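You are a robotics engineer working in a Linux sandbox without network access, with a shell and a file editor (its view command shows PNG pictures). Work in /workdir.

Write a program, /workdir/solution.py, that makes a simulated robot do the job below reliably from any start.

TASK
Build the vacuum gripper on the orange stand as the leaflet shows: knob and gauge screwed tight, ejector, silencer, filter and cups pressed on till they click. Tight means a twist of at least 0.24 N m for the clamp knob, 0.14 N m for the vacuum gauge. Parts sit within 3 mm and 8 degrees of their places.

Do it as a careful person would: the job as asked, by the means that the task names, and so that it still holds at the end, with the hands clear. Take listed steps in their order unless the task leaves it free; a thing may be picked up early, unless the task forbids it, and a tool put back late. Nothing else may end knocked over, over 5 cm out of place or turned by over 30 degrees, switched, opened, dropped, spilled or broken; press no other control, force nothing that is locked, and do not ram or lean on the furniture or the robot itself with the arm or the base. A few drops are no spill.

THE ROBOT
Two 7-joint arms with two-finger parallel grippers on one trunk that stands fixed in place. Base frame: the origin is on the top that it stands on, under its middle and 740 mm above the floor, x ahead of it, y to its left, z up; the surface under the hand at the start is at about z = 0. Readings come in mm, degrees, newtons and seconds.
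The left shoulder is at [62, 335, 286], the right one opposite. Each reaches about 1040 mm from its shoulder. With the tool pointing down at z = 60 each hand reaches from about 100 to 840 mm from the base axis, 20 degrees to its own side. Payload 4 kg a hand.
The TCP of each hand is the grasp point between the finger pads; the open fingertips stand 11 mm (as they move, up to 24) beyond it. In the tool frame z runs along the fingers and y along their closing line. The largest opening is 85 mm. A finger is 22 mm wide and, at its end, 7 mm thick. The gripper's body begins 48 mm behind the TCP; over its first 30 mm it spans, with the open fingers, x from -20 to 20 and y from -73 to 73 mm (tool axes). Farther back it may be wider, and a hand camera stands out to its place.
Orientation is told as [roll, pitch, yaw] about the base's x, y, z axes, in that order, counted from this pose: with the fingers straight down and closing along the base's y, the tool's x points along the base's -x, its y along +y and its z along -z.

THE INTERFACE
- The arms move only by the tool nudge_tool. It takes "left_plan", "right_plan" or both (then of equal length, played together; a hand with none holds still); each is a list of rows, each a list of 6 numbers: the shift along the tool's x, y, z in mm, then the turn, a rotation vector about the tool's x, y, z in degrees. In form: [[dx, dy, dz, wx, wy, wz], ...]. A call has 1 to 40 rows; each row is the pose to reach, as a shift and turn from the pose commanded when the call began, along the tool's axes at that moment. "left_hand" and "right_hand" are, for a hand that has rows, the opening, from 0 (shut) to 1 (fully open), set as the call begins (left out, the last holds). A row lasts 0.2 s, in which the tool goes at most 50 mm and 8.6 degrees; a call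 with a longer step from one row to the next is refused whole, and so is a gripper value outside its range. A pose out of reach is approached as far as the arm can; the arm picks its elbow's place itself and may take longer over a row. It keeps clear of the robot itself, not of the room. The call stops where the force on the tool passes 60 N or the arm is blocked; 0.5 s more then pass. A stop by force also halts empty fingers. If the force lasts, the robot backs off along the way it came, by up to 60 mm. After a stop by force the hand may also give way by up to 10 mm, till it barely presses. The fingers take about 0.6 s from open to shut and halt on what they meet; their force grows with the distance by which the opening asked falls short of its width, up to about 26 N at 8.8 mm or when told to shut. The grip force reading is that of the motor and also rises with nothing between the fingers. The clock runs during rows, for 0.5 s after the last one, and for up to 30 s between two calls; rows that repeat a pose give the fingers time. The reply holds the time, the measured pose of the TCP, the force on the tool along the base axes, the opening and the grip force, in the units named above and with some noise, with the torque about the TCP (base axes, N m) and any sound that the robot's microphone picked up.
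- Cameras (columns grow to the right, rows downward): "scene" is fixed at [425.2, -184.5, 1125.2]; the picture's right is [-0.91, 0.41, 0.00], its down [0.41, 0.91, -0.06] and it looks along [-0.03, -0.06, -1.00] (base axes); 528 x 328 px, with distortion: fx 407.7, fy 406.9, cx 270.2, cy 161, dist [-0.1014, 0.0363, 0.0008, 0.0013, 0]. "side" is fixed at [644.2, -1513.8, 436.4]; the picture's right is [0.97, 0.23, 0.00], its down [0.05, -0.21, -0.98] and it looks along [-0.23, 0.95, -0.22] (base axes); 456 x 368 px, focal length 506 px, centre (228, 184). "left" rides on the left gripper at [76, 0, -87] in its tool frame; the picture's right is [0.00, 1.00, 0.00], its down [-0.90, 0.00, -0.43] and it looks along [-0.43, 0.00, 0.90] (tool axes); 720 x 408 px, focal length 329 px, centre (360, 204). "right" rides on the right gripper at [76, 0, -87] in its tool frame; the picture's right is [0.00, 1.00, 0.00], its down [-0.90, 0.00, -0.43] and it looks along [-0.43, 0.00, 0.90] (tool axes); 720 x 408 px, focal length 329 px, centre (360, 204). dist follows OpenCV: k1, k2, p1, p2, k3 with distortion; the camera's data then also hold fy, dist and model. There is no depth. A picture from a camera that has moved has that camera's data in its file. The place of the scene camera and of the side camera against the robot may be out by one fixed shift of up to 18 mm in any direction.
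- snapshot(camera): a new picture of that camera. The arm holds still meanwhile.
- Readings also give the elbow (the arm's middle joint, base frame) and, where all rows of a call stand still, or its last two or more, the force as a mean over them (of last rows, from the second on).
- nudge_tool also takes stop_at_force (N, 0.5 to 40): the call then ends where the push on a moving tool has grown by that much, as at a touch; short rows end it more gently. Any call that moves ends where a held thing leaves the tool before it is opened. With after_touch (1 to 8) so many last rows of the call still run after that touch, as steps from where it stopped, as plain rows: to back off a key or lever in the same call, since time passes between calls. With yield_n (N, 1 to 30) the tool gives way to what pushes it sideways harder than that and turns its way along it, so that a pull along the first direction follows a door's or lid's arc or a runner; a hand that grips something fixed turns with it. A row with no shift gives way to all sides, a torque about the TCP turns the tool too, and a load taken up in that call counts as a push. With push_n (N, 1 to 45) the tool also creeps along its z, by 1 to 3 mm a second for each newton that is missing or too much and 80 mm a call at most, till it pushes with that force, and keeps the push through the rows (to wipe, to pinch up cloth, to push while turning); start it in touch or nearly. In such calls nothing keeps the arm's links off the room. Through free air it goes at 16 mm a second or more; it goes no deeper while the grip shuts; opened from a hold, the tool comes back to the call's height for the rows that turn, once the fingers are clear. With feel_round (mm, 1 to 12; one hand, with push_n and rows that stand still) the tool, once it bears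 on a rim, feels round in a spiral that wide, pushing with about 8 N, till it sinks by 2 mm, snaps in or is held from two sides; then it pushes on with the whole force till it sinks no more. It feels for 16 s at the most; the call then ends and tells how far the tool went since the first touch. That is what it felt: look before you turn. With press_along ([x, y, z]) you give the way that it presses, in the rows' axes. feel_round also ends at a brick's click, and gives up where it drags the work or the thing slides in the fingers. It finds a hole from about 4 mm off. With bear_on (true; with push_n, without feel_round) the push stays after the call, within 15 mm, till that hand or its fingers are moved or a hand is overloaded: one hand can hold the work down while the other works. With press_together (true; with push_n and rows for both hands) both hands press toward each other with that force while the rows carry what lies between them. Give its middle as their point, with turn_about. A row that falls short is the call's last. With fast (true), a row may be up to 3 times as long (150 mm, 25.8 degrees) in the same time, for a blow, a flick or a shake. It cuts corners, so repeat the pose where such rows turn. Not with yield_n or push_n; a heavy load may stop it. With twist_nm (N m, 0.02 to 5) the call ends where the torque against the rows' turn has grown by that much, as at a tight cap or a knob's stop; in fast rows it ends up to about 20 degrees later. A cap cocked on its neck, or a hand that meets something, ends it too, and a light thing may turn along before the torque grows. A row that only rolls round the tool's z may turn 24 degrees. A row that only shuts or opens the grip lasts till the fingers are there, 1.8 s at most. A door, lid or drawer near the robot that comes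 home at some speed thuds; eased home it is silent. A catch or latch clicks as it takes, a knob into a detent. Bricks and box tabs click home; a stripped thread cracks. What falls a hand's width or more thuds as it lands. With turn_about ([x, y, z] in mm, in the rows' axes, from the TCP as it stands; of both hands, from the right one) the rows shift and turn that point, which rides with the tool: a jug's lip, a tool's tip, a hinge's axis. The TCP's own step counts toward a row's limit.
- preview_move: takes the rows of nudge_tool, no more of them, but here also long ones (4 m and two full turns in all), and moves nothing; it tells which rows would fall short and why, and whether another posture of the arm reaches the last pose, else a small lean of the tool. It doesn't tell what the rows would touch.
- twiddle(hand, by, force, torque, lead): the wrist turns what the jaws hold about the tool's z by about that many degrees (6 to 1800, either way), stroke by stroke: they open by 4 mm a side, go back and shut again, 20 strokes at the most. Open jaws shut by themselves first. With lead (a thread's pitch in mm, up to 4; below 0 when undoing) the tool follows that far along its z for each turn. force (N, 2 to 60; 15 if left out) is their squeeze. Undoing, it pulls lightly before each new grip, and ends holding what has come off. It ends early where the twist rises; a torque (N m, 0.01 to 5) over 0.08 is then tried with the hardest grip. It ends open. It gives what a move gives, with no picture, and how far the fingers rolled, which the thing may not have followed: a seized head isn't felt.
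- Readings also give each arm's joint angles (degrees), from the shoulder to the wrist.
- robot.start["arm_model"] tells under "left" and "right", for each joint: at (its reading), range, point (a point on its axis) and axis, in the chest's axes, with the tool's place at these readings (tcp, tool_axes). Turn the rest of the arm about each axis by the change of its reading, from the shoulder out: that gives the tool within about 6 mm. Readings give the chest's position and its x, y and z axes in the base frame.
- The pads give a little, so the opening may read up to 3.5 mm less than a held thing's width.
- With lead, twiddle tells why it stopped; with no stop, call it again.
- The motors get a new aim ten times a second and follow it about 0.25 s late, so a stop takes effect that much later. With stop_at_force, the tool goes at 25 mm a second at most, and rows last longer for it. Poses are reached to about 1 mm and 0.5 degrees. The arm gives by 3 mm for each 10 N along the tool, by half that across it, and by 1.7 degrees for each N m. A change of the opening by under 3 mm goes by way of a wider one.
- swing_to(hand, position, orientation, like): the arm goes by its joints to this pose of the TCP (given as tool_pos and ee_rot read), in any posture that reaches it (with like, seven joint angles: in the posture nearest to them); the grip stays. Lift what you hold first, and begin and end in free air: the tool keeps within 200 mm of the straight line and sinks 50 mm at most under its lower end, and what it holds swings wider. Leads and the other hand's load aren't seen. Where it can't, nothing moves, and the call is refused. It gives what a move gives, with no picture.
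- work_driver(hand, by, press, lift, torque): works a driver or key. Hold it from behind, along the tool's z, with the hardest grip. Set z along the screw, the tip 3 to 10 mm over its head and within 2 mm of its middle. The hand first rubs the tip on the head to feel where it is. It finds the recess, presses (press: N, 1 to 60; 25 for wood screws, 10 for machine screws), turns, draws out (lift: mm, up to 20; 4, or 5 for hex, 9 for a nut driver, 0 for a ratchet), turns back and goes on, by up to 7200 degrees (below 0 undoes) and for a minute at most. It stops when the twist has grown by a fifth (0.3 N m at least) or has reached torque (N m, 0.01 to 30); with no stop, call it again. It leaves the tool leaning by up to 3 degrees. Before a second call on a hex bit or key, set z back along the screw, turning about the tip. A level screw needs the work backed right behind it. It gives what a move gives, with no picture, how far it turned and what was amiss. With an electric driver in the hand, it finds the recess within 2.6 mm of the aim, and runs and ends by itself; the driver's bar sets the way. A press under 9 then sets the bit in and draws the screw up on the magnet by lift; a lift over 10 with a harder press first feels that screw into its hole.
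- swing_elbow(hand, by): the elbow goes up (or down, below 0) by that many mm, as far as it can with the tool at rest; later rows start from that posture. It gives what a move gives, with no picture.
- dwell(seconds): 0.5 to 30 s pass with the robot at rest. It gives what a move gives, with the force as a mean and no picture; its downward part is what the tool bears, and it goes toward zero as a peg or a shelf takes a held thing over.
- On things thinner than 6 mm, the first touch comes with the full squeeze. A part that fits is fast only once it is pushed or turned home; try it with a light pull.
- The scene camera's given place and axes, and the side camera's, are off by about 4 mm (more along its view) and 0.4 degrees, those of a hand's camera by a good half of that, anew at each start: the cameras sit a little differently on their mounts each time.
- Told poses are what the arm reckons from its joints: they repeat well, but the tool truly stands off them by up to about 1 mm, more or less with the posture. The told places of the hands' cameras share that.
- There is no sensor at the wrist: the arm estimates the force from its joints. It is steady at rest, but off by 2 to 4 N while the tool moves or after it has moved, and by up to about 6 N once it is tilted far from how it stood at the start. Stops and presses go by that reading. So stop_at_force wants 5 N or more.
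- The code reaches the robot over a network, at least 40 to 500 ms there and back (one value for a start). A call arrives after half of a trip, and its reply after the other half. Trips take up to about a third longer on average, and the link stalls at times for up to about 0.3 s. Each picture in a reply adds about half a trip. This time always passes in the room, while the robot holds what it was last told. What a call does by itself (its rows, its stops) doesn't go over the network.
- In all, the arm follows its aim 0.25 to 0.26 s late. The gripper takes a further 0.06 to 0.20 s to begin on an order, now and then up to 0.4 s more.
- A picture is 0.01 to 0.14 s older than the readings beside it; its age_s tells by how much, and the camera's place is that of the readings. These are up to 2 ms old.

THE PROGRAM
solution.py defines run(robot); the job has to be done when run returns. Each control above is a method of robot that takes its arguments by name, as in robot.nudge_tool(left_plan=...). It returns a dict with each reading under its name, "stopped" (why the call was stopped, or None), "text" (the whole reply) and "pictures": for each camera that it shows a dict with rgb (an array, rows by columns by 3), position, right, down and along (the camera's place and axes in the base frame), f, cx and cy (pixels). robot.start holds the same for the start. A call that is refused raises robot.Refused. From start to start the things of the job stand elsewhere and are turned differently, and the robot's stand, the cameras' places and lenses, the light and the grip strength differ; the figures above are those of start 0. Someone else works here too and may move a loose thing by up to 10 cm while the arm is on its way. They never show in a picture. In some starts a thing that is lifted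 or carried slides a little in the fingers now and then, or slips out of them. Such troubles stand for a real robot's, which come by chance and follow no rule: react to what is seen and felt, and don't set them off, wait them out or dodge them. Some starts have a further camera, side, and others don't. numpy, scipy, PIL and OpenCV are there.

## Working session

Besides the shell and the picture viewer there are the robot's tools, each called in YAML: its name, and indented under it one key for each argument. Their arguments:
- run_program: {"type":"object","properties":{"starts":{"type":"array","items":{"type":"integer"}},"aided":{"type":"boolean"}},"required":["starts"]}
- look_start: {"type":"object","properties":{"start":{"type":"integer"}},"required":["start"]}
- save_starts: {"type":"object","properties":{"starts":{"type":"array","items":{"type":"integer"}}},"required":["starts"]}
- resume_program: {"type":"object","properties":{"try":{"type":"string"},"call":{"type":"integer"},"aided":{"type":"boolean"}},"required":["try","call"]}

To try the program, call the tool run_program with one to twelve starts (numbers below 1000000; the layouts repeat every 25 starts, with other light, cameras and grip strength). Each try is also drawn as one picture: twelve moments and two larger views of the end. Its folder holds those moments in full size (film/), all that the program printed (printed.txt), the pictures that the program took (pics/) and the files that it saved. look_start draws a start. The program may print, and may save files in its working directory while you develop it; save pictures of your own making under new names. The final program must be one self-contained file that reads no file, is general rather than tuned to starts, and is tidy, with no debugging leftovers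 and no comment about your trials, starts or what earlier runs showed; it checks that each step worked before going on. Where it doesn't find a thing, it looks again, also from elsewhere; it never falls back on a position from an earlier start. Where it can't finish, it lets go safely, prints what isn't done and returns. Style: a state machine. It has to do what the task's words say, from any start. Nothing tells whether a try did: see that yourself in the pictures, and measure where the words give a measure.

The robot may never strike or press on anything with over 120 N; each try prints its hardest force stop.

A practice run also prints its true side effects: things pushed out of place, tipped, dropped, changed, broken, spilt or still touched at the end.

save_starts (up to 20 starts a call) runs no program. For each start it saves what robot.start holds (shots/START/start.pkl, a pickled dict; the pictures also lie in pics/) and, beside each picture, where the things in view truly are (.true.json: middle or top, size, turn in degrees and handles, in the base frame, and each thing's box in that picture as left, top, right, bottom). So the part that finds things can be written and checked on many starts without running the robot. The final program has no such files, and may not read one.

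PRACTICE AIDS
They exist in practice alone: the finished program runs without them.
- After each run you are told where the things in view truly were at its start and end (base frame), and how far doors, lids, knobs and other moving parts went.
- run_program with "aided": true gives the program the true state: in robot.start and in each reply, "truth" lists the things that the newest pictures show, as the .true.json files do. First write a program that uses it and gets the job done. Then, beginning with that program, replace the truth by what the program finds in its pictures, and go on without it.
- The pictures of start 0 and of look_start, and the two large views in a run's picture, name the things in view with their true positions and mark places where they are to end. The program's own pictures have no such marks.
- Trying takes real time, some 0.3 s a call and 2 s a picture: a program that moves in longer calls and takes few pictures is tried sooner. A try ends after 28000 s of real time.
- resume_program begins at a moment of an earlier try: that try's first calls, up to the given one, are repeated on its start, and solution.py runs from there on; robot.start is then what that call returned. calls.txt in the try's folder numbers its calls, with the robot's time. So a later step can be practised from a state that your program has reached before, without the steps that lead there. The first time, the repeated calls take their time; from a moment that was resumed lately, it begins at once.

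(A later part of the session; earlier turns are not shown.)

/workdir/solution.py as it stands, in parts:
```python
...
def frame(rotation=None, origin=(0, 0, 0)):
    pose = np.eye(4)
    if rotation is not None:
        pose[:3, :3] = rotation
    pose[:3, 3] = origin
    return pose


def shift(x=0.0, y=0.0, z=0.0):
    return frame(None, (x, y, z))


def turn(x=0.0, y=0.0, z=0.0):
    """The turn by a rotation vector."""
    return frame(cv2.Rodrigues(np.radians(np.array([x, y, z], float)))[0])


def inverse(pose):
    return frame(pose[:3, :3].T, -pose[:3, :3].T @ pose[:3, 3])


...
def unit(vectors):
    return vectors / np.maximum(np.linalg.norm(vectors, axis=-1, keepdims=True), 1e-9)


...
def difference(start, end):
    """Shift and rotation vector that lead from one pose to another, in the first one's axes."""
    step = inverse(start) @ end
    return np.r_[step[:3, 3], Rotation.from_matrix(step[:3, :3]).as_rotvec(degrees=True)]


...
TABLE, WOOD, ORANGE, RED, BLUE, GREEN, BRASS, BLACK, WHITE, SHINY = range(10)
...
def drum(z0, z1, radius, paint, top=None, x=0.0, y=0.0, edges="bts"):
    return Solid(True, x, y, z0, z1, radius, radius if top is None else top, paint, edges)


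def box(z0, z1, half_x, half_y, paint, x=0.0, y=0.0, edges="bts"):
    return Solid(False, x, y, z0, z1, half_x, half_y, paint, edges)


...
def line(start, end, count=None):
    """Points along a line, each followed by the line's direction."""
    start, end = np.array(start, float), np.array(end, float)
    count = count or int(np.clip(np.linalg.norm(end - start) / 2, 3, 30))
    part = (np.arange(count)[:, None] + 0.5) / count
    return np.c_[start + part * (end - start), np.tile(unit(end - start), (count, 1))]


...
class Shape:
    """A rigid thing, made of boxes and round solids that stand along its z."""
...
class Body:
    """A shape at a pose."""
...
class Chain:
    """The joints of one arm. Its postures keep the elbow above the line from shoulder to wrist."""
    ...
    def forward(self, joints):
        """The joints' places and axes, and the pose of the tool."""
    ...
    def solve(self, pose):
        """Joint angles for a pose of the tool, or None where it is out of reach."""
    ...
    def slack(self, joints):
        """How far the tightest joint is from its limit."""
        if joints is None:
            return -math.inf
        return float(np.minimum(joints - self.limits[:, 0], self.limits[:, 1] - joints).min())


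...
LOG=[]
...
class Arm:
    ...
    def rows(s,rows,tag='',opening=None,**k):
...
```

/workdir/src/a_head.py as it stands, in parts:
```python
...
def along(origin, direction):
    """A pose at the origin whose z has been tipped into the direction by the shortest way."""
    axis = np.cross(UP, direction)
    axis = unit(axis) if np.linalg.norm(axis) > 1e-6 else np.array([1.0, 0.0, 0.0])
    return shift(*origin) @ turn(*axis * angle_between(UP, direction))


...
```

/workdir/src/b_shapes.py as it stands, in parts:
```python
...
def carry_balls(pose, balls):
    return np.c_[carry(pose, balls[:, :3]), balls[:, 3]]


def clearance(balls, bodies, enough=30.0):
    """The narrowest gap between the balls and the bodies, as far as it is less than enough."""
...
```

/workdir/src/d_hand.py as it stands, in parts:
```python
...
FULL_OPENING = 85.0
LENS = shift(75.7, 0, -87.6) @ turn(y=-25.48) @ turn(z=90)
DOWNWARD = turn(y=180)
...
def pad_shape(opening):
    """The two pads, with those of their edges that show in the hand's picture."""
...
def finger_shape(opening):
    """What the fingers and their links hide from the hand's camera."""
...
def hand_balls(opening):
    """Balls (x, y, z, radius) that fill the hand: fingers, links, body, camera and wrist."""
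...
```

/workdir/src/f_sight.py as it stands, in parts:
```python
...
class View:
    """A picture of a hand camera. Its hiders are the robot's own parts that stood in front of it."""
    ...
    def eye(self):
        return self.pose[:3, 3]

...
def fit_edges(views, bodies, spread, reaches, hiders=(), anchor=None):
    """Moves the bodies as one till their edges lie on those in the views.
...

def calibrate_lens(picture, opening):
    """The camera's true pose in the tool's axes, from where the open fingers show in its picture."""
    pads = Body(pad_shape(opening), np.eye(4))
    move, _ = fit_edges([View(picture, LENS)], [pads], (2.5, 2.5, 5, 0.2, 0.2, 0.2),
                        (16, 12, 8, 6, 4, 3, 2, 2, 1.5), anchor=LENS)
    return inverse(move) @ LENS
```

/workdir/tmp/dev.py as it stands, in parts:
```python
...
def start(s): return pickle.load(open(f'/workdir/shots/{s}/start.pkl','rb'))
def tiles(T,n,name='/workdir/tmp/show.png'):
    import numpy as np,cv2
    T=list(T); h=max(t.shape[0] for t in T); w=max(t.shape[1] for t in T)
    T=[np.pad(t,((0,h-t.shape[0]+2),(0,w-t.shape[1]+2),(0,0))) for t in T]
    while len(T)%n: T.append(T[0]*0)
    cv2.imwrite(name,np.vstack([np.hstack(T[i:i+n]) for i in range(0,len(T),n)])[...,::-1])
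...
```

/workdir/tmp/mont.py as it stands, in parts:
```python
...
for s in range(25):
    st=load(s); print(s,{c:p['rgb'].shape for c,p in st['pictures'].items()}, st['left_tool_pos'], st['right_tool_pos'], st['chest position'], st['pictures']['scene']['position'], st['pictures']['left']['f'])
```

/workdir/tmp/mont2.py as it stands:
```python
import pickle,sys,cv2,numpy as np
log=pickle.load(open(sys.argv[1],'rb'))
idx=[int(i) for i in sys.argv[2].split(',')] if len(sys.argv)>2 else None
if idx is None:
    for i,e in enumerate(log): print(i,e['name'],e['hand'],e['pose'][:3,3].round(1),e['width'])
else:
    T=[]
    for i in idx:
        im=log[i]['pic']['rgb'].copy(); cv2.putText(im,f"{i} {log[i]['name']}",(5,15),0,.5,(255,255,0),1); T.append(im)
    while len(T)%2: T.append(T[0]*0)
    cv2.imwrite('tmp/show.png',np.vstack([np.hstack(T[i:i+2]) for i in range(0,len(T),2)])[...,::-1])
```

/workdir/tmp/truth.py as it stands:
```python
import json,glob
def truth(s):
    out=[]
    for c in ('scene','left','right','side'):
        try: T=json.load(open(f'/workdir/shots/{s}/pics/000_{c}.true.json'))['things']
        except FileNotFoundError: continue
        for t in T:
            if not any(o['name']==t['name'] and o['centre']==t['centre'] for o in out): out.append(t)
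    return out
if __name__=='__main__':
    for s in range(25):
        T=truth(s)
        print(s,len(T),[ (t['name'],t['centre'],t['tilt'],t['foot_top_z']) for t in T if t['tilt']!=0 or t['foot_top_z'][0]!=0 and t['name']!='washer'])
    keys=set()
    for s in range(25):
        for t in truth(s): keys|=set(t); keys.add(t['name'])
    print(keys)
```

```bash
cd /workdir; python3 tmp/mont2.py runs/012_start8/log.pkl; python3 tmp/mont2.py runs/012_start8/log.pkl 0,1,3,4,7,10; cat runs/012_start8/printed.txt | cut -c1-330 | sed -n 150,260p | grep -v -E "glide|want"
```

```text
0 adapter plate before left [ 199.4 -377.9   82.3] 85.1
1 adapter plate hover left [ 302.2 -149.3  111.1] 54.1
2 adapter plate after left [ 302.8 -150.6  120.7] 85.1
3 gripper frame before right [165.8 145.4  81.8] 84.8
4 gripper frame hover right [ 301.7 -150.7  111.5] 51.8
5 gripper frame after right [ 302.3 -150.3  133.5] 84.8
6 washer before left [ 207.  -282.6   96. ] 85.1
7 washer hover left [ 302.3 -150.   112.5] 24.0
8 washer after left [ 302.3 -150.3  144.7] 85.1
9 clamp knob before left [ 178.1 -172.    88.2] 85.1
10 clamp knob hover left [ 302.3 -149.5  117.7] 32.0
11 clamp knob after left [ 302.1 -150.4  156. ] 85.1
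12 vacuum gauge before left [ 312.2 -252.6   94.4] 85.1
13 vacuum gauge hover left [ 302.2 -207.9  113.5] 0.0
14 vacuum gauge after left [ 303.1 -207.8  157.6] 85.1
15 ejector before left [124.  -33.2  89.9] 85.1
16 ejector hover left [ 302.1 -103.5  109.4] 21.8
17 ejector after left [ 304.8 -104.5  156.5] 85.1
18 silencer before left [411.9 -94.5  89.5] 85.1
19 silencer hover left [ 302.4 -102.7  133.6] 16.0
20 silencer after left [ 304.8 -106.   180. ] 85.1
21 air filter before right [ 396.7 -267.    96.1] 84.8
22 air filter hover right [302.6 -61.7 115.4] 20.8
23 air filter after right [303.8 -58.2 169.8] 85.1
24 stem sleeve before right [210.4 -30.1 102.1] 85.1
25 stem sleeve hover right [350.3 -61.5 160. ] 17.9
26 stem sleeve after right [351.2 -60.1 211.3] 85.1
27 suction cup before left [ 322.1 -316.   100.2] 85.1
28 suction cup hover left [350.5 -61.4 149.2] 31.7
29 suction cup after left [351.2 -62.9 203.5] 84.8
139 t=326.6/5.8 swing      l p=[ 302.  -103.2  190.1] r=[ 0.1 -0.1 90.2] F=[-0.9  1.6 -1.1] T=[-0.31 -0.18 -0.03] w=21.8 g=34.8 
seat z 92.0 first touch 101.3
142 t=330.1/3.0 insert     l p=[ 302.3 -103.1  103. ] r=[ 0.1 -0.2 90.2] F=[1.4 2.8 0.7] T=[-0.43  0.34 -0.16] w=21.8 g=34.9 stopped in row 5 (left hand): the force on the tool changed by as much as was asked; the commanded pose now lies on the row's line, as far along as the tool got
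143 t=331.3/2.3 push10     l p=[ 302.4 -103.4  102.9] r=[ 0.  -0.1 90.2] F=[ 0.2  5.  10.7] T=[-0.37  0.36 -0.15] w=21.8 g=34.8 
144 t=332.6/2.5 push16     l p=[ 302.5 -103.8  102.9] r=[-0.1  0.  90.2] F=[-0.9  6.6 15.4] T=[-0.31  0.28 -0.12] w=21.8 g=35.0 
145 t=333.8/2.5 push22     l p=[ 302.6 -104.3  102.4] r=[-0.2  0.2 90.2] F=[-1.2  7.5 21.2] T=[-0.36  0.19 -0.13] w=21.8 g=34.9 
146 t=335.0/3.1 push30     l p=[ 305.1 -104.2   93.6] r=[-0.2  0.3 90.2] F=[-0.3  9.6 30.2] T=[-0.45  0.21 -0.12] w=21.8 g=34.7 heard: snap
147 t=336.4/3.4 pull       l p=[ 305.1 -104.2   93.6] r=[-0.1  0.2 90.2] F=[3.3 2.6 7.7] T=[-0.58  0.14 -0.14] w=21.8 g=34.7 
148 t=338.0/3.2 grip       l p=[ 305.1 -104.2   93.5] r=[-0.1  0.3 90.2] F=[1.3 2.6 1.4] T=[-0.46  0.18 -0.09] w=34.6 g=0.1 
[('gripper frame', [301.0, -151.0, 81.0], -94.0, 0, [52.0, 110.0]), ('ejector', [305.0, -105.0, 81.0], 70.0, 0, [64.0, 98.0])]
===== silencer ('left', (90, 90))
153 t=342.6/1.4 swing      l p=[412.8 -94.9 189.5] r=[ 0.1  0.  90. ] F=[-2.   0.6 -1.3] T=[-0.18 -0.09 -0.1 ] w=85.1 g=0.0 
158 t=349.4/1.0 grip       l p=[412.  -95.1  29.1] r=[-0.2  0.1 90. ] F=[0.6 0.5 0.8] T=[-0.04  0.13 -0.01] w=16.0 g=35.1 
161 t=353.3/1.6 swing      l p=[ 302.4 -103.1  190.4] r=[-0.2  0.1 90. ] F=[ 1.5  1.9 -1.6] T=[-0.34  0.21 -0.16] w=16.0 g=34.5 
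seat z 116.2 first touch 125.2
164 t=356.6/2.9 insert     l p=[ 302.4 -103.1  127.1] r=[-0.2  0.1 90. ] F=[-0.5  2.5  1.1] T=[-0.19  0.1  -0.08] w=16.0 g=35.3 stopped in row 5 (left hand): the force on the tool changed by as much as was asked; the commanded pose now lies on the row's line, as far along as the tool got
165 t=357.8/2.2 push10     l p=[ 303.9 -104.4  125.6] r=[-0.4  0.3 90. ] F=[0.4 2.1 6.6] T=[-0.24  0.04 -0.07] w=16.0 g=35.3 
166 t=359.0/2.4 push16     l p=[ 304.8 -105.   119.3] r=[-0.4  0.4 90. ] F=[ 1.1  2.9 11.9] T=[-0.2   0.03 -0.09] w=16.0 g=35.0 heard: snap
167 t=360.2/2.6 push22     l p=[ 304.9 -105.   119.3] r=[-0.5  0.4 90. ] F=[-0.6  6.1 22.2] T=[-0.17  0.04 -0.13] w=16.0 g=34.5 
168 t=361.4/2.6 push30     l p=[ 304.9 -105.4  117.6] r=[-0.6  0.6 90.1] F=[-1.5  7.6 27.2] T=[-0.06  0.08 -0.09] w=16.0 g=34.4 
169 t=362.8/2.8 pull       l p=[ 304.8 -105.3  117.6] r=[-0.5  0.5 90.1] F=[ 2.5 -1.1  4.5] T=[-0.22 -0.08 -0.05] w=16.0 g=34.7 
170 t=364.3/2.7 grip       l p=[ 304.8 -105.3  117.4] r=[-0.4  0.5 90.1] F=[-0.7  0.8  0. ] T=[-0.08 -0.12 -0.04] w=28.2 g=0.0 
[('gripper frame', [301.0, -151.0, 81.0], -94.0, 0, [52.0, 110.0]), ('silencer', [305.0, -105.0, 102.0], 180.0, 0, [90.0, 114.0])]
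===== air filter ('right', (180, 270))
175 t=374.0/5.6 swing      l p=[199.5 559.8 330.2] r=[   0.     0.1 -120.1] F=[ 2.3  2.2 -1.5] T=[-0.36  0.38 -0.06] w=85.1 g=0.2 
176 t=377.9/3.2 swing      r p=[ 396.6 -266.6  190.5] r=[  0.    0.2 179.7] F=[ 1.1 -1.  -0.1] T=[0.13 0.24 0.03] w=84.8 g=0.0 
181 t=384.2/1.5 grip       r p=[ 396.9 -267.    36.1] r=[  -0.2    0.2 -179.8] F=[-0.5 -0.8  1.3] T=[-0.08 -0.15 -0.01] w=20.8 g=34.9 
184 t=389.9/3.3 swing      r p=[302.4 -61.  189.7] r=[  0.1   0.  -90. ] F=[ 1.8 -2.4  0.6] T=[ 0.11  0.34 -0.02] w=20.8 g=34.9 
seat z 98.1 first touch 107.4
187 t=393.3/2.5 insert     r p=[302.3 -61.6 109.2] r=[  0.1   0.  -89.8] F=[ 0.7 -0.2  1.4] T=[-0.18  0.26  0.09] w=20.8 g=34.1 stopped in row 5 (right hand): the force on the tool changed by as much as was asked; the commanded pose now lies on the row's line, as far along as the tool got
188 t=394.6/2.4 push10     r p=[302.5 -61.4 109. ] r=[  0.2   0.  -89.8] F=[-1.2 -1.5  9.9] T=[-0.16  0.18  0.1 ] w=20.8 g=35.0 
189 t=395.8/2.4 push16     r p=[302.9 -60.8 108.7] r=[  0.3   0.  -89.8] F=[-1.5 -2.1 15.7] T=[-0.31  0.18  0.09] w=20.8 g=35.1 
190 t=397.1/2.7 push22     r p=[303.1 -60.2 108.7] r=[  0.5   0.  -89.8] F=[-1.1 -3.2 21.3] T=[-0.11  0.16  0.04] w=20.8 g=34.8 
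191 t=398.3/2.3 push30     r p=[303.5 -58.2 107.5] r=[  0.6   0.3 -89.8] F=[-2.1 -2.3 25.1] T=[ 0.03 -0.15  0.02] w=20.8 g=34.5 
192 t=399.7/2.3 pull       r p=[302.5 -60.7 108.3] r=[  0.1   0.  -89.8] F=[ 1.3 -0.8  1.8] T=[0.08 0.19 0.08] w=20.8 g=35.0 
193 t=400.7/1.7 grip       r p=[302.4 -60.8 108.2] r=[  0.1   0.  -89.8] F=[ 1.3 -0.9 -0.2] T=[-0.01  0.24  0.05] w=33.3 g=0.1 
[('gripper frame', [301.0, -151.0, 81.0], -94.0, 0, [52.0, 110.0])]
===== stem sleeve ('right', (180, 180))
198 t=410.0/5.3 swing      r p=[210.2 -30.2 190. ] r=[  0.    0.1 180. ] F=[ 3.6 -1.   0.9] T=[ 0.06  0.55 -0.04] w=85.1 g=0.0 
203 t=416.4/1.3 grip       r p=[209.9 -30.2  41.9] r=[  -0.2    0.1 -180. ] F=[ 1.9 -1.4  2.2] T=[0.18 0.32 0.01] w=17.9 g=34.4 
206 t=420.4/2.4 swing      r p=[351.4 -60.5 189.7] r=[ -0.1   0.2 180. ] F=[ 0.7 -1.6  1.7] T=[0.12 0.23 0.03] w=17.9 g=34.6 
seat z 104.2 first touch 152.2
209 t=423.4/3.3 insert     r p=[351.1 -61.  152.1] r=[ -0.1   0.1 180. ] F=[-0.2  0.1  1.1] T=[-0.24 -0.16  0.07] w=17.9 g=34.5 stopped in row 5 (right hand): the force on the tool changed by as much as was asked; the commanded pose now lies on the row's line, as far along as the tool got
210 t=424.6/2.3 grip       r p=[351.1 -61.  152.1] r=[ -0.1   0.1 180. ] F=[ 0.  -0.1  0.4] T=[-0.13 -0.2   0.07] w=29.4 g=0.0 
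[('gripper frame', [301.0, -151.0, 81.0], -94.0, 0, [52.0, 110.0])]
===== suction cup ('left', (120, 180))
215 t=433.2/4.8 swing      r p=[ 200.2 -559.8  330.3] r=[ -0.3  -0.1 120.2] F=[ 0.9 -0.2 -1.4] T=[0.02 0.1  0.03] w=85.1 g=0.1 
216 t=440.2/6.8 swing      l p=[ 321.8 -316.2  190. ] r=[  0.2  -0.2 120.2] F=[0.9 2.9 0.5] T=[-0.37  0.27 -0.07] w=85.1 g=0.0 
221 t=446.5/1.3 grip       l p=[ 321.6 -316.2   40.4] r=[ -0.2  -0.1 120.2] F=[ 0.9  1.7 -2.6] T=[-0.43  0.29 -0.06] w=31.7 g=34.9 
224 t=452.8/5.4 swing      l p=[350.4 -60.5 190.1] r=[ -0.1  -0.1 179.9] F=[-0.5  0.8 -1.6] T=[-0.1   0.   -0.06] w=31.7 g=35.1 
seat z 129.4 first touch 141.4
227 t=456.2/3.0 insert     l p=[350.6 -61.4 141.3] r=[  0.1   0.  179.9] F=[-0.9  2.4 -0.7] T=[-0.38  0.12 -0.13] w=31.7 g=35.2 stopped in row 6 (left hand): the force on the tool changed by as much as was asked; the commanded pose now lies on the row's line, as far along as the tool got
228 t=457.4/2.6 push10     l p=[350.7 -61.6 141.2] r=[  0.3   0.2 179.9] F=[-2.9  5.8 11.4] T=[-0.35  0.09 -0.12] w=31.7 g=34.8 
229 t=458.6/2.5 push16     l p=[350.8 -61.7 141.1] r=[  0.5   0.3 179.9] F=[-2.9  4.7 14.6] T=[-0.4   0.08 -0.08] w=31.7 g=35.0 
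230 t=459.9/2.5 push22     l p=[351.  -62.  141.1] r=[  0.6   0.4 179.9] F=[-4.   6.6 21.6] T=[-0.4   0.14 -0.09] w=31.7 g=34.8 
231 t=461.1/3.0 push30     l p=[351.4 -62.5 141. ] r=[  0.7   0.5 179.9] F=[-6.2  8.2 29. ] T=[-0.31  0.04 -0.06] w=31.7 g=34.9 
232 t=462.5/3.0 pull       l p=[351.7 -62.6 141.3] r=[  0.5   0.3 179.8] F=[-0.7  1.3  6.4] T=[-0.46  0.11 -0.09] w=31.7 g=35.4 
233 t=463.9/2.3 grip       l p=[351.4 -62.2 141.2] r=[  0.5   0.2 179.8] F=[ 0.6  1.5 -2.3] T=[-0.32  0.24 -0.09] w=44.5 g=0.0 heard: thud
[('gripper frame', [301.0, -151.0, 81.0], -94.0, 0, [52.0, 110.0])]
```

View /workdir/tmp/show.png

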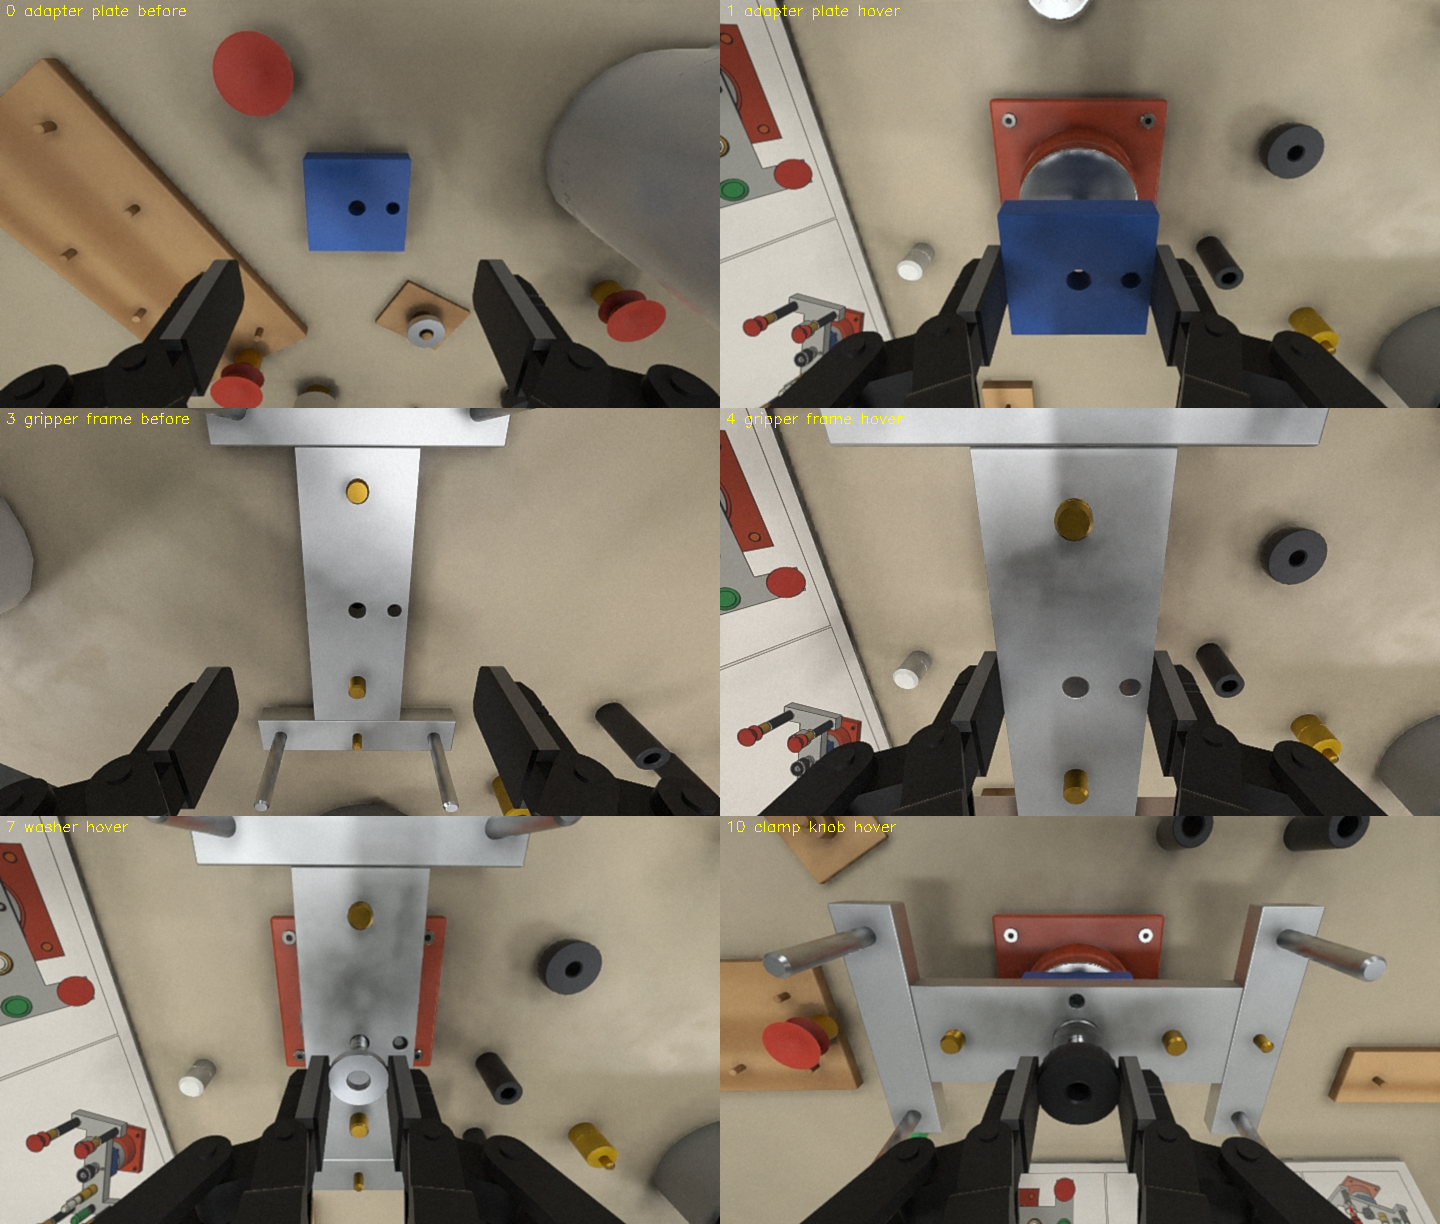

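```bash
cd /workdir; cat > tmp/v1.py <<'E'
from dev import *
import cv2,numpy as np
T=[]
for s,c in ((0,'side'),(0,'scene'),(13,'scene'),(8,'scene'),(13,'side'),(8,'side')):
    st=start(s)
    if c in st['pictures']: 
        im=st['pictures'][c]['rgb'].copy(); cv2.putText(im,f'{s} {c}',(5,15),0,.5,(255,255,0),1); T.append(im)
for s,c in ((0,'left'),(13,'right')):
    im=start(s)['pictures'][c]['rgb'][:,100:628].copy(); cv2.putText(im,f'{s} {c}',(5,15),0,.5,(255,255,0),1); T.append(im)
tiles(T,3)
for s in range(25):
    st=start(s); print(s,st['left_tool_pos'],st['left_ee_rot'],st['right_tool_pos'],st['right_ee_rot'],[ (t['name'],t['centre'],t['size'],t['yaw']) for t in truth(s) if 'leaf' in t['name']])
E
python3 tmp/v1.py
```

```text
Traceback (most recent call last):
  File "/workdir/tmp/v1.py", line 12, in <module>
    st=start(s); print(s,st['left_tool_pos'],st['left_ee_rot'],st['right_tool_pos'],st['right_ee_rot'],[ (t['name'],t['centre'],t['size'],t['yaw']) for t in truth(s) if 'leaf' in t['name']])
                                                                                                                                                             ^^^^^
NameError: name 'truth' is not defined
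```

View /workdir/tmp/show.png

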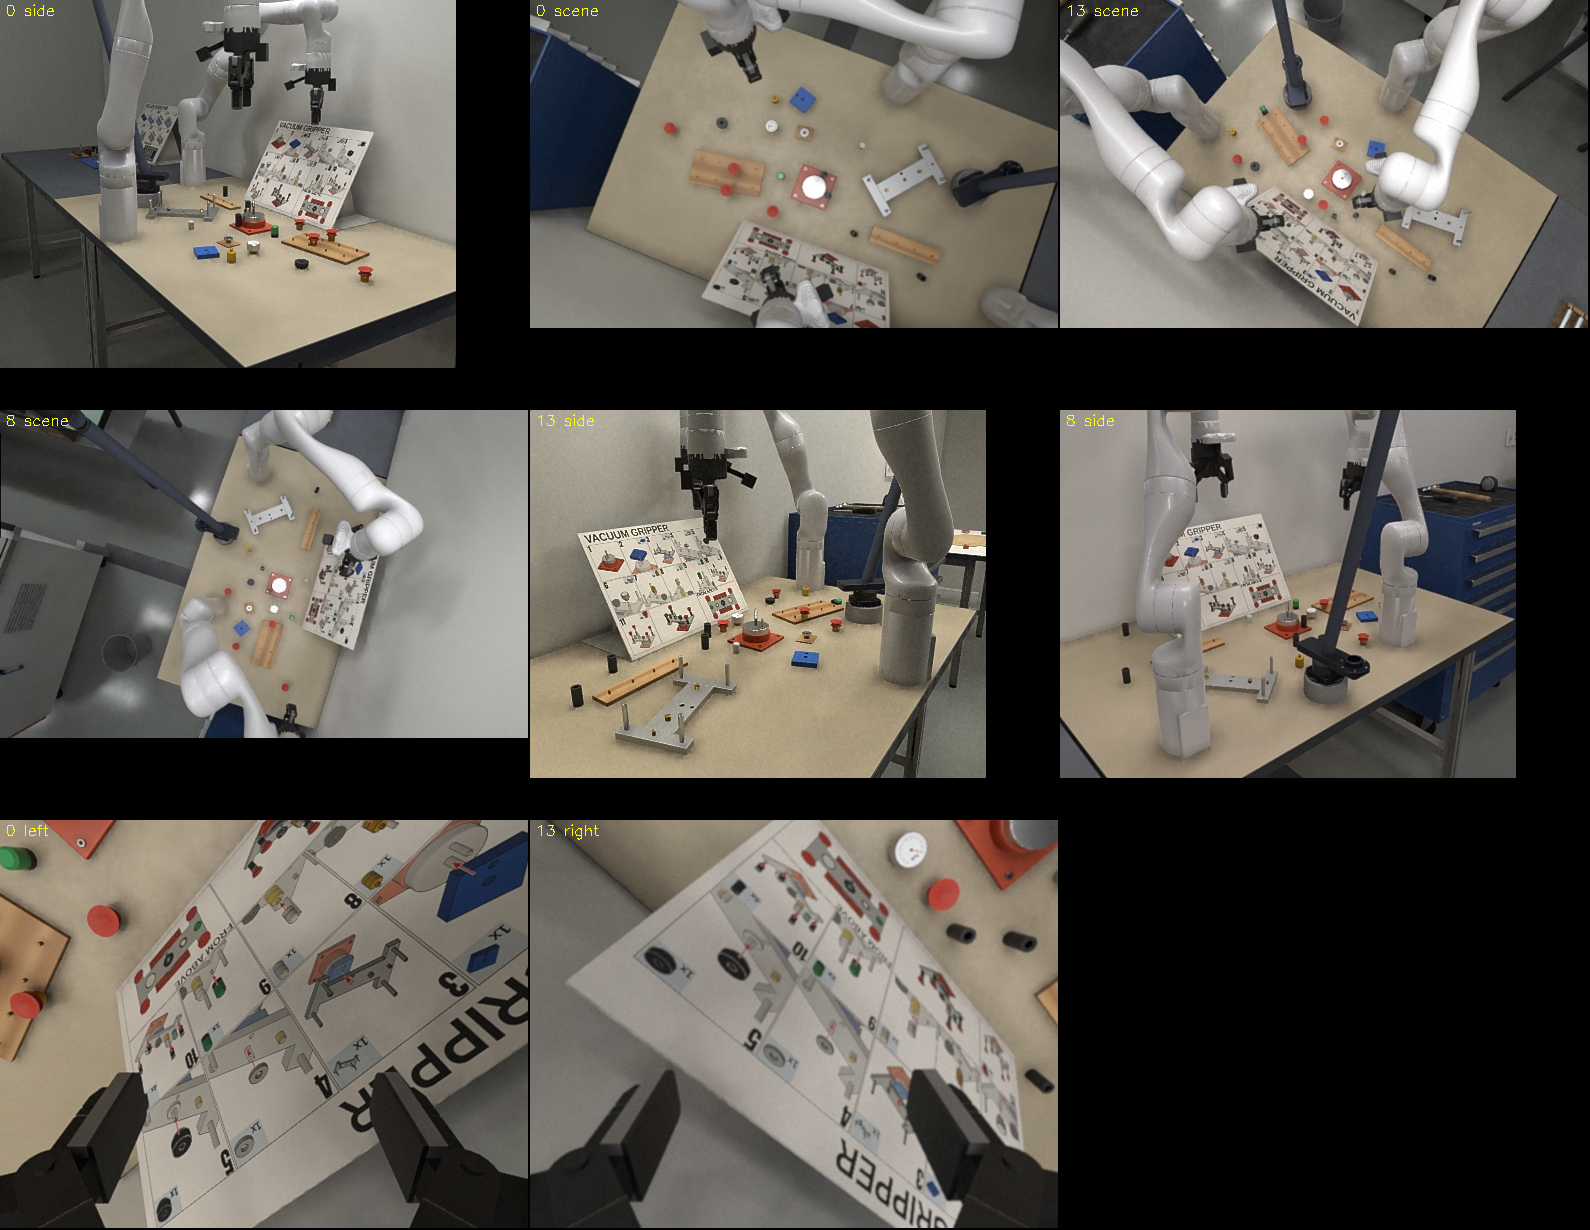

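```bash
cd /workdir; cat > tmp/v1.py <<'E'
from dev import *
from truth import truth
for s in list(range(25))+[25,26,50,51]:
    st=start(s); print(s,st['left_tool_pos'],st['left_ee_rot'][2],[round(j) for j in st['left_joint angles']],st['right_tool_pos'],[round(j) for j in st['right_joint angles']],[ (t['centre'],t['size'],t['yaw']) for t in truth(s) if 'leaf' in t['name']])
print(st.keys()); print(st['text'][:1500])
E
python3 tmp/v1.py
```

```text
0 [543.3, -1.0, 290.9] -0.2 [26, 42, -19, 51, 13, 89, 139] [416.8, -468.5, 367.3] [27, 14, 63, 86, -12, 87, -144] []
1 [459.2, -23.3, 380.7] -0.1 [42, 32, 2, 50, -1, 98, 139] [349.5, -528.0, 380.7] [-16, 5, 20, 88, -2, 87, -143] []
2 [453.6, -74.2, 380.9] 0.0 [47, 38, 4, 39, -3, 103, 136] [347.9, -522.5, 347.5] [-15, 4, 21, 95, -2, 81, -144] []
3 [345.6, 148.2, 371.5] 0.0 [10, 4, -24, 90, 2, 86, 146] [418.0, -191.7, 361.4] [-23, 18, -61, 84, 16, 86, 143] []
4 [539.9, 61.3, 331.9] 0.2 [16, 37, -29, 54, 17, 93, 140] [378.9, -261.1, 334.5] [122, -32, 75, 100, 30, 89, 130] []
5 [542.9, -12.4, 306.0] 0.0 [31, 42, -12, 46, 8, 93, 141] [432.9, -453.4, 291.9] [28, 19, 62, 96, -17, 76, -142] []
6 [540.1, 66.8, 289.8] -0.1 [17, 36, -24, 62, 14, 84, 142] [507.0, -361.9, 289.1] [37, 30, 66, 87, -27, 81, -150] []
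7 [458.7, -33.9, 381.2] 0.0 [43, 33, 3, 48, -1, 100, 139] [457.4, -424.6, 300.2] [29, 20, 59, 92, -17, 78, -148] []
8 [459.8, -12.5, 380.6] 0.0 [41, 31, 2, 52, -1, 98, 140] [447.8, -587.6, 276.1] [-17, 24, 25, 84, -10, 74, -137] [([548.0, -87.0, 133.0], [420.0, 193.0, 265.0], -90.0)]
9 [457.8, -41.6, 380.5] 0.0 [44, 34, 3, 46, -2, 100, 138] [433.4, -551.2, 284.6] [-8, 20, 32, 89, -10, 74, -139] []
10 [541.6, -46.4, 284.4] 0.1 [39, 45, 4, 43, -2, 92, 143] [426.7, -581.3, 298.3] [-17, 20, 25, 85, -9, 77, -137] []
11 [457.1, -48.5, 380.4] 0.0 [38, 36, -14, 44, 8, 101, 132] [370.3, -445.2, 359.1] [0, 2, 22, 95, -1, 83, -158] []
12 [452.6, 84.9, 286.7] 0.1 [16, 24, -24, 82, 10, 76, 139] [380.1, -258.9, 360.9] [121, -28, 76, 96, 27, 92, 133] []
13 [424.6, 174.8, 277.9] -0.2 [-5, 18, -37, 95, 11, 71, 146] [440.6, -130.9, 309.0] [1, 21, -38, 85, 13, 79, 140] []
14 [541.8, 42.2, 280.2] 0.0 [16, 40, -33, 59, 21, 86, 136] [516.9, -357.1, 284.2] [35, 30, 62, 85, -26, 80, -152] []
15 [452.2, 85.4, 295.0] 0.1 [12, 25, -30, 81, 12, 78, 137] [442.6, -315.2, 305.0] [-50, 38, -91, 93, 38, 88, 137] []
16 [403.1, 422.9, 344.8] 0.2 [15, 6, 34, 94, -3, 81, -160] [375.5, -23.3, 333.9] [44, 18, 0, 80, 0, 82, 136] []
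17 [452.7, 80.0, 350.2] 0.0 [20, 22, -19, 72, 7, 87, 142] [395.4, -373.1, 336.2] [108, -37, 73, 98, 35, 93, 144] []
18 [496.5, 221.1, 305.7] 0.1 [-22, 31, -60, 81, 27, 83, 142] [356.4, -120.7, 377.7] [17, 8, -21, 86, 3, 87, 142] []
19 [538.9, -71.1, 285.7] 0.0 [41, 48, 4, 38, -3, 95, 141] [422.7, -449.9, 325.2] [24, 13, 53, 93, -11, 79, -149] []
20 [540.9, -53.2, 300.6] -0.1 [38, 46, -2, 38, 1, 96, 141] [423.6, -542.4, 327.6] [-7, 16, 32, 86, -9, 80, -141] []
21 [459.8, -1.6, 381.1] 0.0 [35, 30, -8, 53, 4, 97, 138] [338.1, -311.2, 371.0] [93, -23, 62, 101, 20, 90, 147] []
22 [368.5, 72.4, 354.3] -0.1 [21, 14, -24, 83, 5, 84, 135] [371.4, -271.5, 339.4] [118, -30, 73, 101, 29, 89, 132] []
23 [542.9, -18.8, 303.5] 0.0 [32, 42, -9, 45, 6, 93, 141] [428.4, -457.8, 347.0] [24, 14, 56, 88, -12, 84, -147] []
24 [541.1, -47.0, 286.9] 0.0 [39, 45, 4, 43, -2, 92, 143] [386.2, -530.7, 369.9] [-5, 10, 33, 85, -5, 86, -142] []
25 [460.2, -0.2, 381.2] 0.0 [40, 29, 2, 54, -1, 97, 141] [387.6, -506.8, 347.4] [-5, 8, 28, 90, -4, 82, -147] []
26 [459.8, -7.7, 381.1] 0.0 [35, 31, -11, 52, 6, 98, 136] [377.8, -500.0, 370.6] [0, 6, 32, 89, -3, 86, -147] []
50 [458.9, -29.9, 380.5] 0.0 [42, 33, 0, 48, 0, 99, 138] [391.5, -515.6, 358.4] [-7, 9, 27, 88, -4, 84, -146] []
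51 [458.4, -42.5, 378.5] 0.0 [46, 34, 8, 46, -4, 100, 140] [425.0, -622.4, 274.1] [-30, 23, 13, 84, -5, 74, -136] []
dict_keys(['stopped', 'text', 'clock', 'left_tool_pos', 'left_ee_rot', 'left_force', 'left_wrist_torque', 'left_width', 'left_grip_force', 'left_joint angles', 'left_elbow', 'right_tool_pos', 'right_ee_rot', 'right_force', 'right_wrist_torque', 'right_width', 'right_grip_force', 'right_joint angles', 'right_elbow', 'chest position', 'chest axes', 'pictures', 'arm_model'])
clock: 0.0
left_tool_pos: [458.4, -42.5, 378.5]
left_ee_rot: [0.0, -0.1, 0.0]
left_force: [0.0, 0.0, 0.0]
left_wrist_torque: [0.0, 0.0, 0.0]
left_width: 85.3
left_grip_force: 0.0
left_joint angles: [46.3, 33.9, 8.0, 46.4, -4.5, 99.8, 139.6]
left_elbow: [227.0, 164.2, 634.9]
right_tool_pos: [425.0, -622.4, 274.1]
right_ee_rot: [0.0, 0.0, 0.0]
right_force: [0.0, 0.0, 0.0]
right_wrist_torque: [0.0, 0.0, 0.0]
right_width: 85.3
right_grip_force: 0.0
right_joint angles: [-30.3, 23.2, 12.9, 83.6, -5.2, 73.8, -136.4]
right_elbow: [201.9, -419.2, 671.9]
chest position: [0.0, -0.1, 285.9]
chest axes: [[1.0, 0.0, 0.0], [0.0, 1.0, 0.0], [0.0, 0.0, 1.0]]
```

```bash
cd /workdir; python3 - <<'E'
import re
p='src/f_sight.py'; s=open(p).read()
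old=s[s.index('def calibrate_lens'):]
new='''def calibrate_lens(pictures):
    """The camera's true pose in the tool's axes, from where the open fingers show in its pictures."""
    pads = Body(pad_shape(FULL_OPENING), np.eye(4))
    move, _ = fit_edges([View(picture, LENS) for picture in pictures], [pads], (2.5, 2.5, 5, 0.2, 0.2, 0.2),
                        (16, 12, 8, 6, 4, 3, 2, 2, 1.5), anchor=LENS)
    return inverse(move) @ LENS


'''
open(p,'w').write(s.replace(old,new))
E
cat > src/g_arm.py <<'E'
# ---------------------------------------------------------------- the arms

NO_BALLS = np.zeros((0, 4))
STILL = [0.0] * 6


class Trouble(Exception):
    """The step in hand can't go on as planned."""


class Link:
    """The line to the robot. It keeps the newest readings."""

    def __init__(self, robot):
        self.robot, self.reading = robot, robot.start

    def call(self, control, **arguments):
        try:
            self.reading = getattr(self.robot, control)(**arguments)
        except self.robot.Refused as refusal:
            raise Trouble(f"{control} was refused: {refusal}") from refusal
        return self.reading


class Arm:
    """One arm with its hand and camera. Its aim is the pose that it was last told to take."""

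    def __init__(self, link, name):
        start = link.robot.start
        self.link, self.name = link, name
        self.chain = Chain(start["arm_model"][name], frame(np.array(start["chest axes"]).T, start["chest position"]))
        self.side = float(np.sign(self.chain.shoulder[1]))
        self.aim = self.pose
        self.lens, self.table_colour = LENS, None

    def read(self, what):
        return np.array(self.link.reading[f"{self.name}_{what}"], float)

    @property
    def pose(self):
        rotation = Rotation.from_euler("xyz", self.read("ee_rot"), degrees=True).as_matrix()
        return frame(rotation, self.read("tool_pos")) @ DOWNWARD

    @property
    def opening(self):
        return float(np.clip(self.read("width"), 0, FULL_OPENING))

    def reaches(self, pose, slack=4.0):
        return self.chain.slack(self.chain.solve(pose)) > slack

    def beside_shoulder(self, outward, distance, height):
        """A pose that points down, so many degrees outward from straight ahead, the camera away from the shoulder."""
        return shift(*self.chain.shoulder[:2], height) @ turn(z=self.side * outward) @ shift(distance) @ turn(x=180)

    def raised(self, pose, height):
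        """The pose lifted to at least that height, and drawn in as far as the arm needs it."""
        pose = shift(z=max(height - pose[2, 3], 0)) @ pose
        inward = np.r_[unit(self.chain.shoulder[:2] - pose[:2, 3]), 0]
        poses = (shift(*inward * way) @ pose for way in range(0, 241, 30))
        return next((pose for pose in poses if self.reaches(pose)), None)

    def balls(self, joints, carried):
        """Balls that fill the arm's links and what it carries (given in tool axes)."""
        points, _, tool = self.chain.forward(joints)
        links = np.r_[np.linspace(points[1], points[3], 8)[2:], np.linspace(points[3], points[5], 7)[1:]]
        return np.r_[np.c_[links, np.full(len(links), 55.0)], carry_balls(tool, carried)]

    def bodies(self, joints=None):
        """The arm as an obstacle for the other one."""
        points, _, tool = self.chain.forward(self.read("joint angles") if joints is None else joints)
        links = [Body(Shape([drum(-55, np.linalg.norm(end - start) + 55, 60, WHITE)]), along(start, end - start))
                 for start, end in (points[[1, 3]], points[[3, 5]])]
        return [*links, Body(WHOLE_HAND, tool)]

    def nudge(self, rows, opening=None, **options):
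        """Plays rows that lie on one line, and keeps track of the aim."""
        options[f"{self.name}_plan"] = np.array(rows, float).tolist()
        if opening is not None:
            options[f"{self.name}_hand"] = min(opening / FULL_OPENING, 1.0)
        reply = self.link.call("nudge_tool", **options)
        last = np.array(rows[-1], float)
        if reply["stopped"]:
            last *= np.clip(difference(self.aim, self.pose)[:3] @ last[:3] / max(last[:3] @ last[:3], 1e-9), 0, 1)
        self.aim = self.aim @ shift(*last[:3]) @ turn(*last[3:])
        if "now the measured" in reply["text"] or np.linalg.norm(difference(self.aim, self.pose)) > 8:
            self.aim = self.pose
        return reply

    def glide(self, target, step=30.0, rest=1, **options):
        """Goes to the target in a straight line."""
        way = difference(self.aim, target)
        count = max(1, math.ceil(np.linalg.norm(way[:3]) / step), math.ceil(np.linalg.norm(way[3:]) / 7))
        return self.nudge([way * min(row / count, 1) for row in range(1, count + rest + 1)], **options)

    def grip(self, opening):
        return self.nudge([STILL], opening)

    def swing(self, target):
        orientation = Rotation.from_matrix((target @ DOWNWARD)[:3, :3]).as_euler("xyz", degrees=True)
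        reply = self.link.call("swing_to", hand=self.name, position=target[:3, 3].tolist(),
                               orientation=orientation.tolist(), like=self.chain.solve(target).tolist())
        arrived = np.linalg.norm(difference(target, self.pose)) < 5
        self.aim = target if arrived else self.pose
        if not arrived:
            raise Trouble(f"the {self.name} arm didn't get there: {reply['stopped']}")
        return reply

    def gap_along(self, way, carried, obstacles):
        """The narrowest gap to the obstacles while the arm swings through these poses."""
        stops = [self.read("joint angles"), *(self.chain.solve(pose) for pose in way)]
        balls = [self.balls(joints, carried) for start, end in itertools.pairwise(stops)
                 for joints in np.linspace(start, end, 2 + int(np.abs(end - start).max() / 3))]
        return clearance(np.vstack(balls), obstacles)

    def route(self, target, obstacles, load=NO_BALLS):
        """The poses to swing through on the lowest way to the target that keeps well clear, or None."""
        carried = np.r_[hand_balls(self.opening), load]
        wanted = min(clearance(carry_balls(pose, carried), obstacles, 22.0) for pose in (self.aim, target)) - 2
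        ways = [[]]
        for height in (130, 170, 220, 280, 360):
            first, last = (self.raised(pose, height) if pose[2, 3] < height else pose for pose in (self.aim, target))
            ways += [[first], [last], [first, last]]
        ways += [[first, self.beside_shoulder(-50, 330, 380), last]]
        best, widest = None, 3.0
        for way in ways:
            way = [pose for pose in way if pose is not self.aim and pose is not target] + [target]
            if all(pose is not None and self.reaches(pose, 1) for pose in way):
                gap = self.gap_along(way, carried, obstacles)
                if gap >= wanted:
                    return way
                if gap > widest:
                    best, widest = way, gap
        return best

    def picture(self):
        return self.link.robot.snapshot(camera=self.name)["pictures"][self.name]

    def view(self, picture, hiders):
        """The view in a picture that was taken where the hand now is."""
        axes = np.array([picture["right"], picture["down"], picture["along"]]).T
        tool = frame(Rotation.from_matrix(axes @ LENS[:3, :3].T).as_matrix(), self.read("tool_pos"))
        view = View(picture, tool @ self.lens, [Body(finger_shape(self.opening), tool), *hiders])
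        view.tool = tool
        return view


E
cat >> src/d_hand.py <<'E'
WHOLE_HAND = Shape([drum(-310, -95, 52, BLACK), box(-100, 25, 26, 75, BLACK), box(-200, -70, 55, 32, BLACK, x=58)])


E
cat > tmp/collect1.py <<'E'
import pickle
def run(robot):
    link=Link(robot); arms=[Arm(link,'left'),Arm(link,'right')]; LOG=[]
    for a in arms:
        a.glide(shift(z=max(350-a.aim[2,3],0))@a.aim,rest=0)
        off=a.aim[:2,3]-a.chain.shoulder[:2]
        a.glide(shift(*(unit(off)*300-off))@a.aim,step=45)
        print(a.name,a.read('tool_pos'),a.read('joint angles'),link.reading['stopped'],link.reading['clock'])
    for a,y in zip(arms,(100,-200)):
        a.swing(shift(270,y,350)@DOWNWARD)
        print(a.name,a.read('tool_pos'),a.read('joint angles'),link.reading['stopped'],link.reading['clock'])
    for a in arms:
        LOG.append(dict(hand=a.name,pic=a.picture(),reading={k:v for k,v in link.reading.items() if k!='pictures'}))
    pickle.dump(dict(start=robot.start,log=LOG),open('log.pkl','wb'))
E
cat src/*.py tmp/collect1.py > solution.py; python3 -c "import solution"
```

```text
(no output)
```

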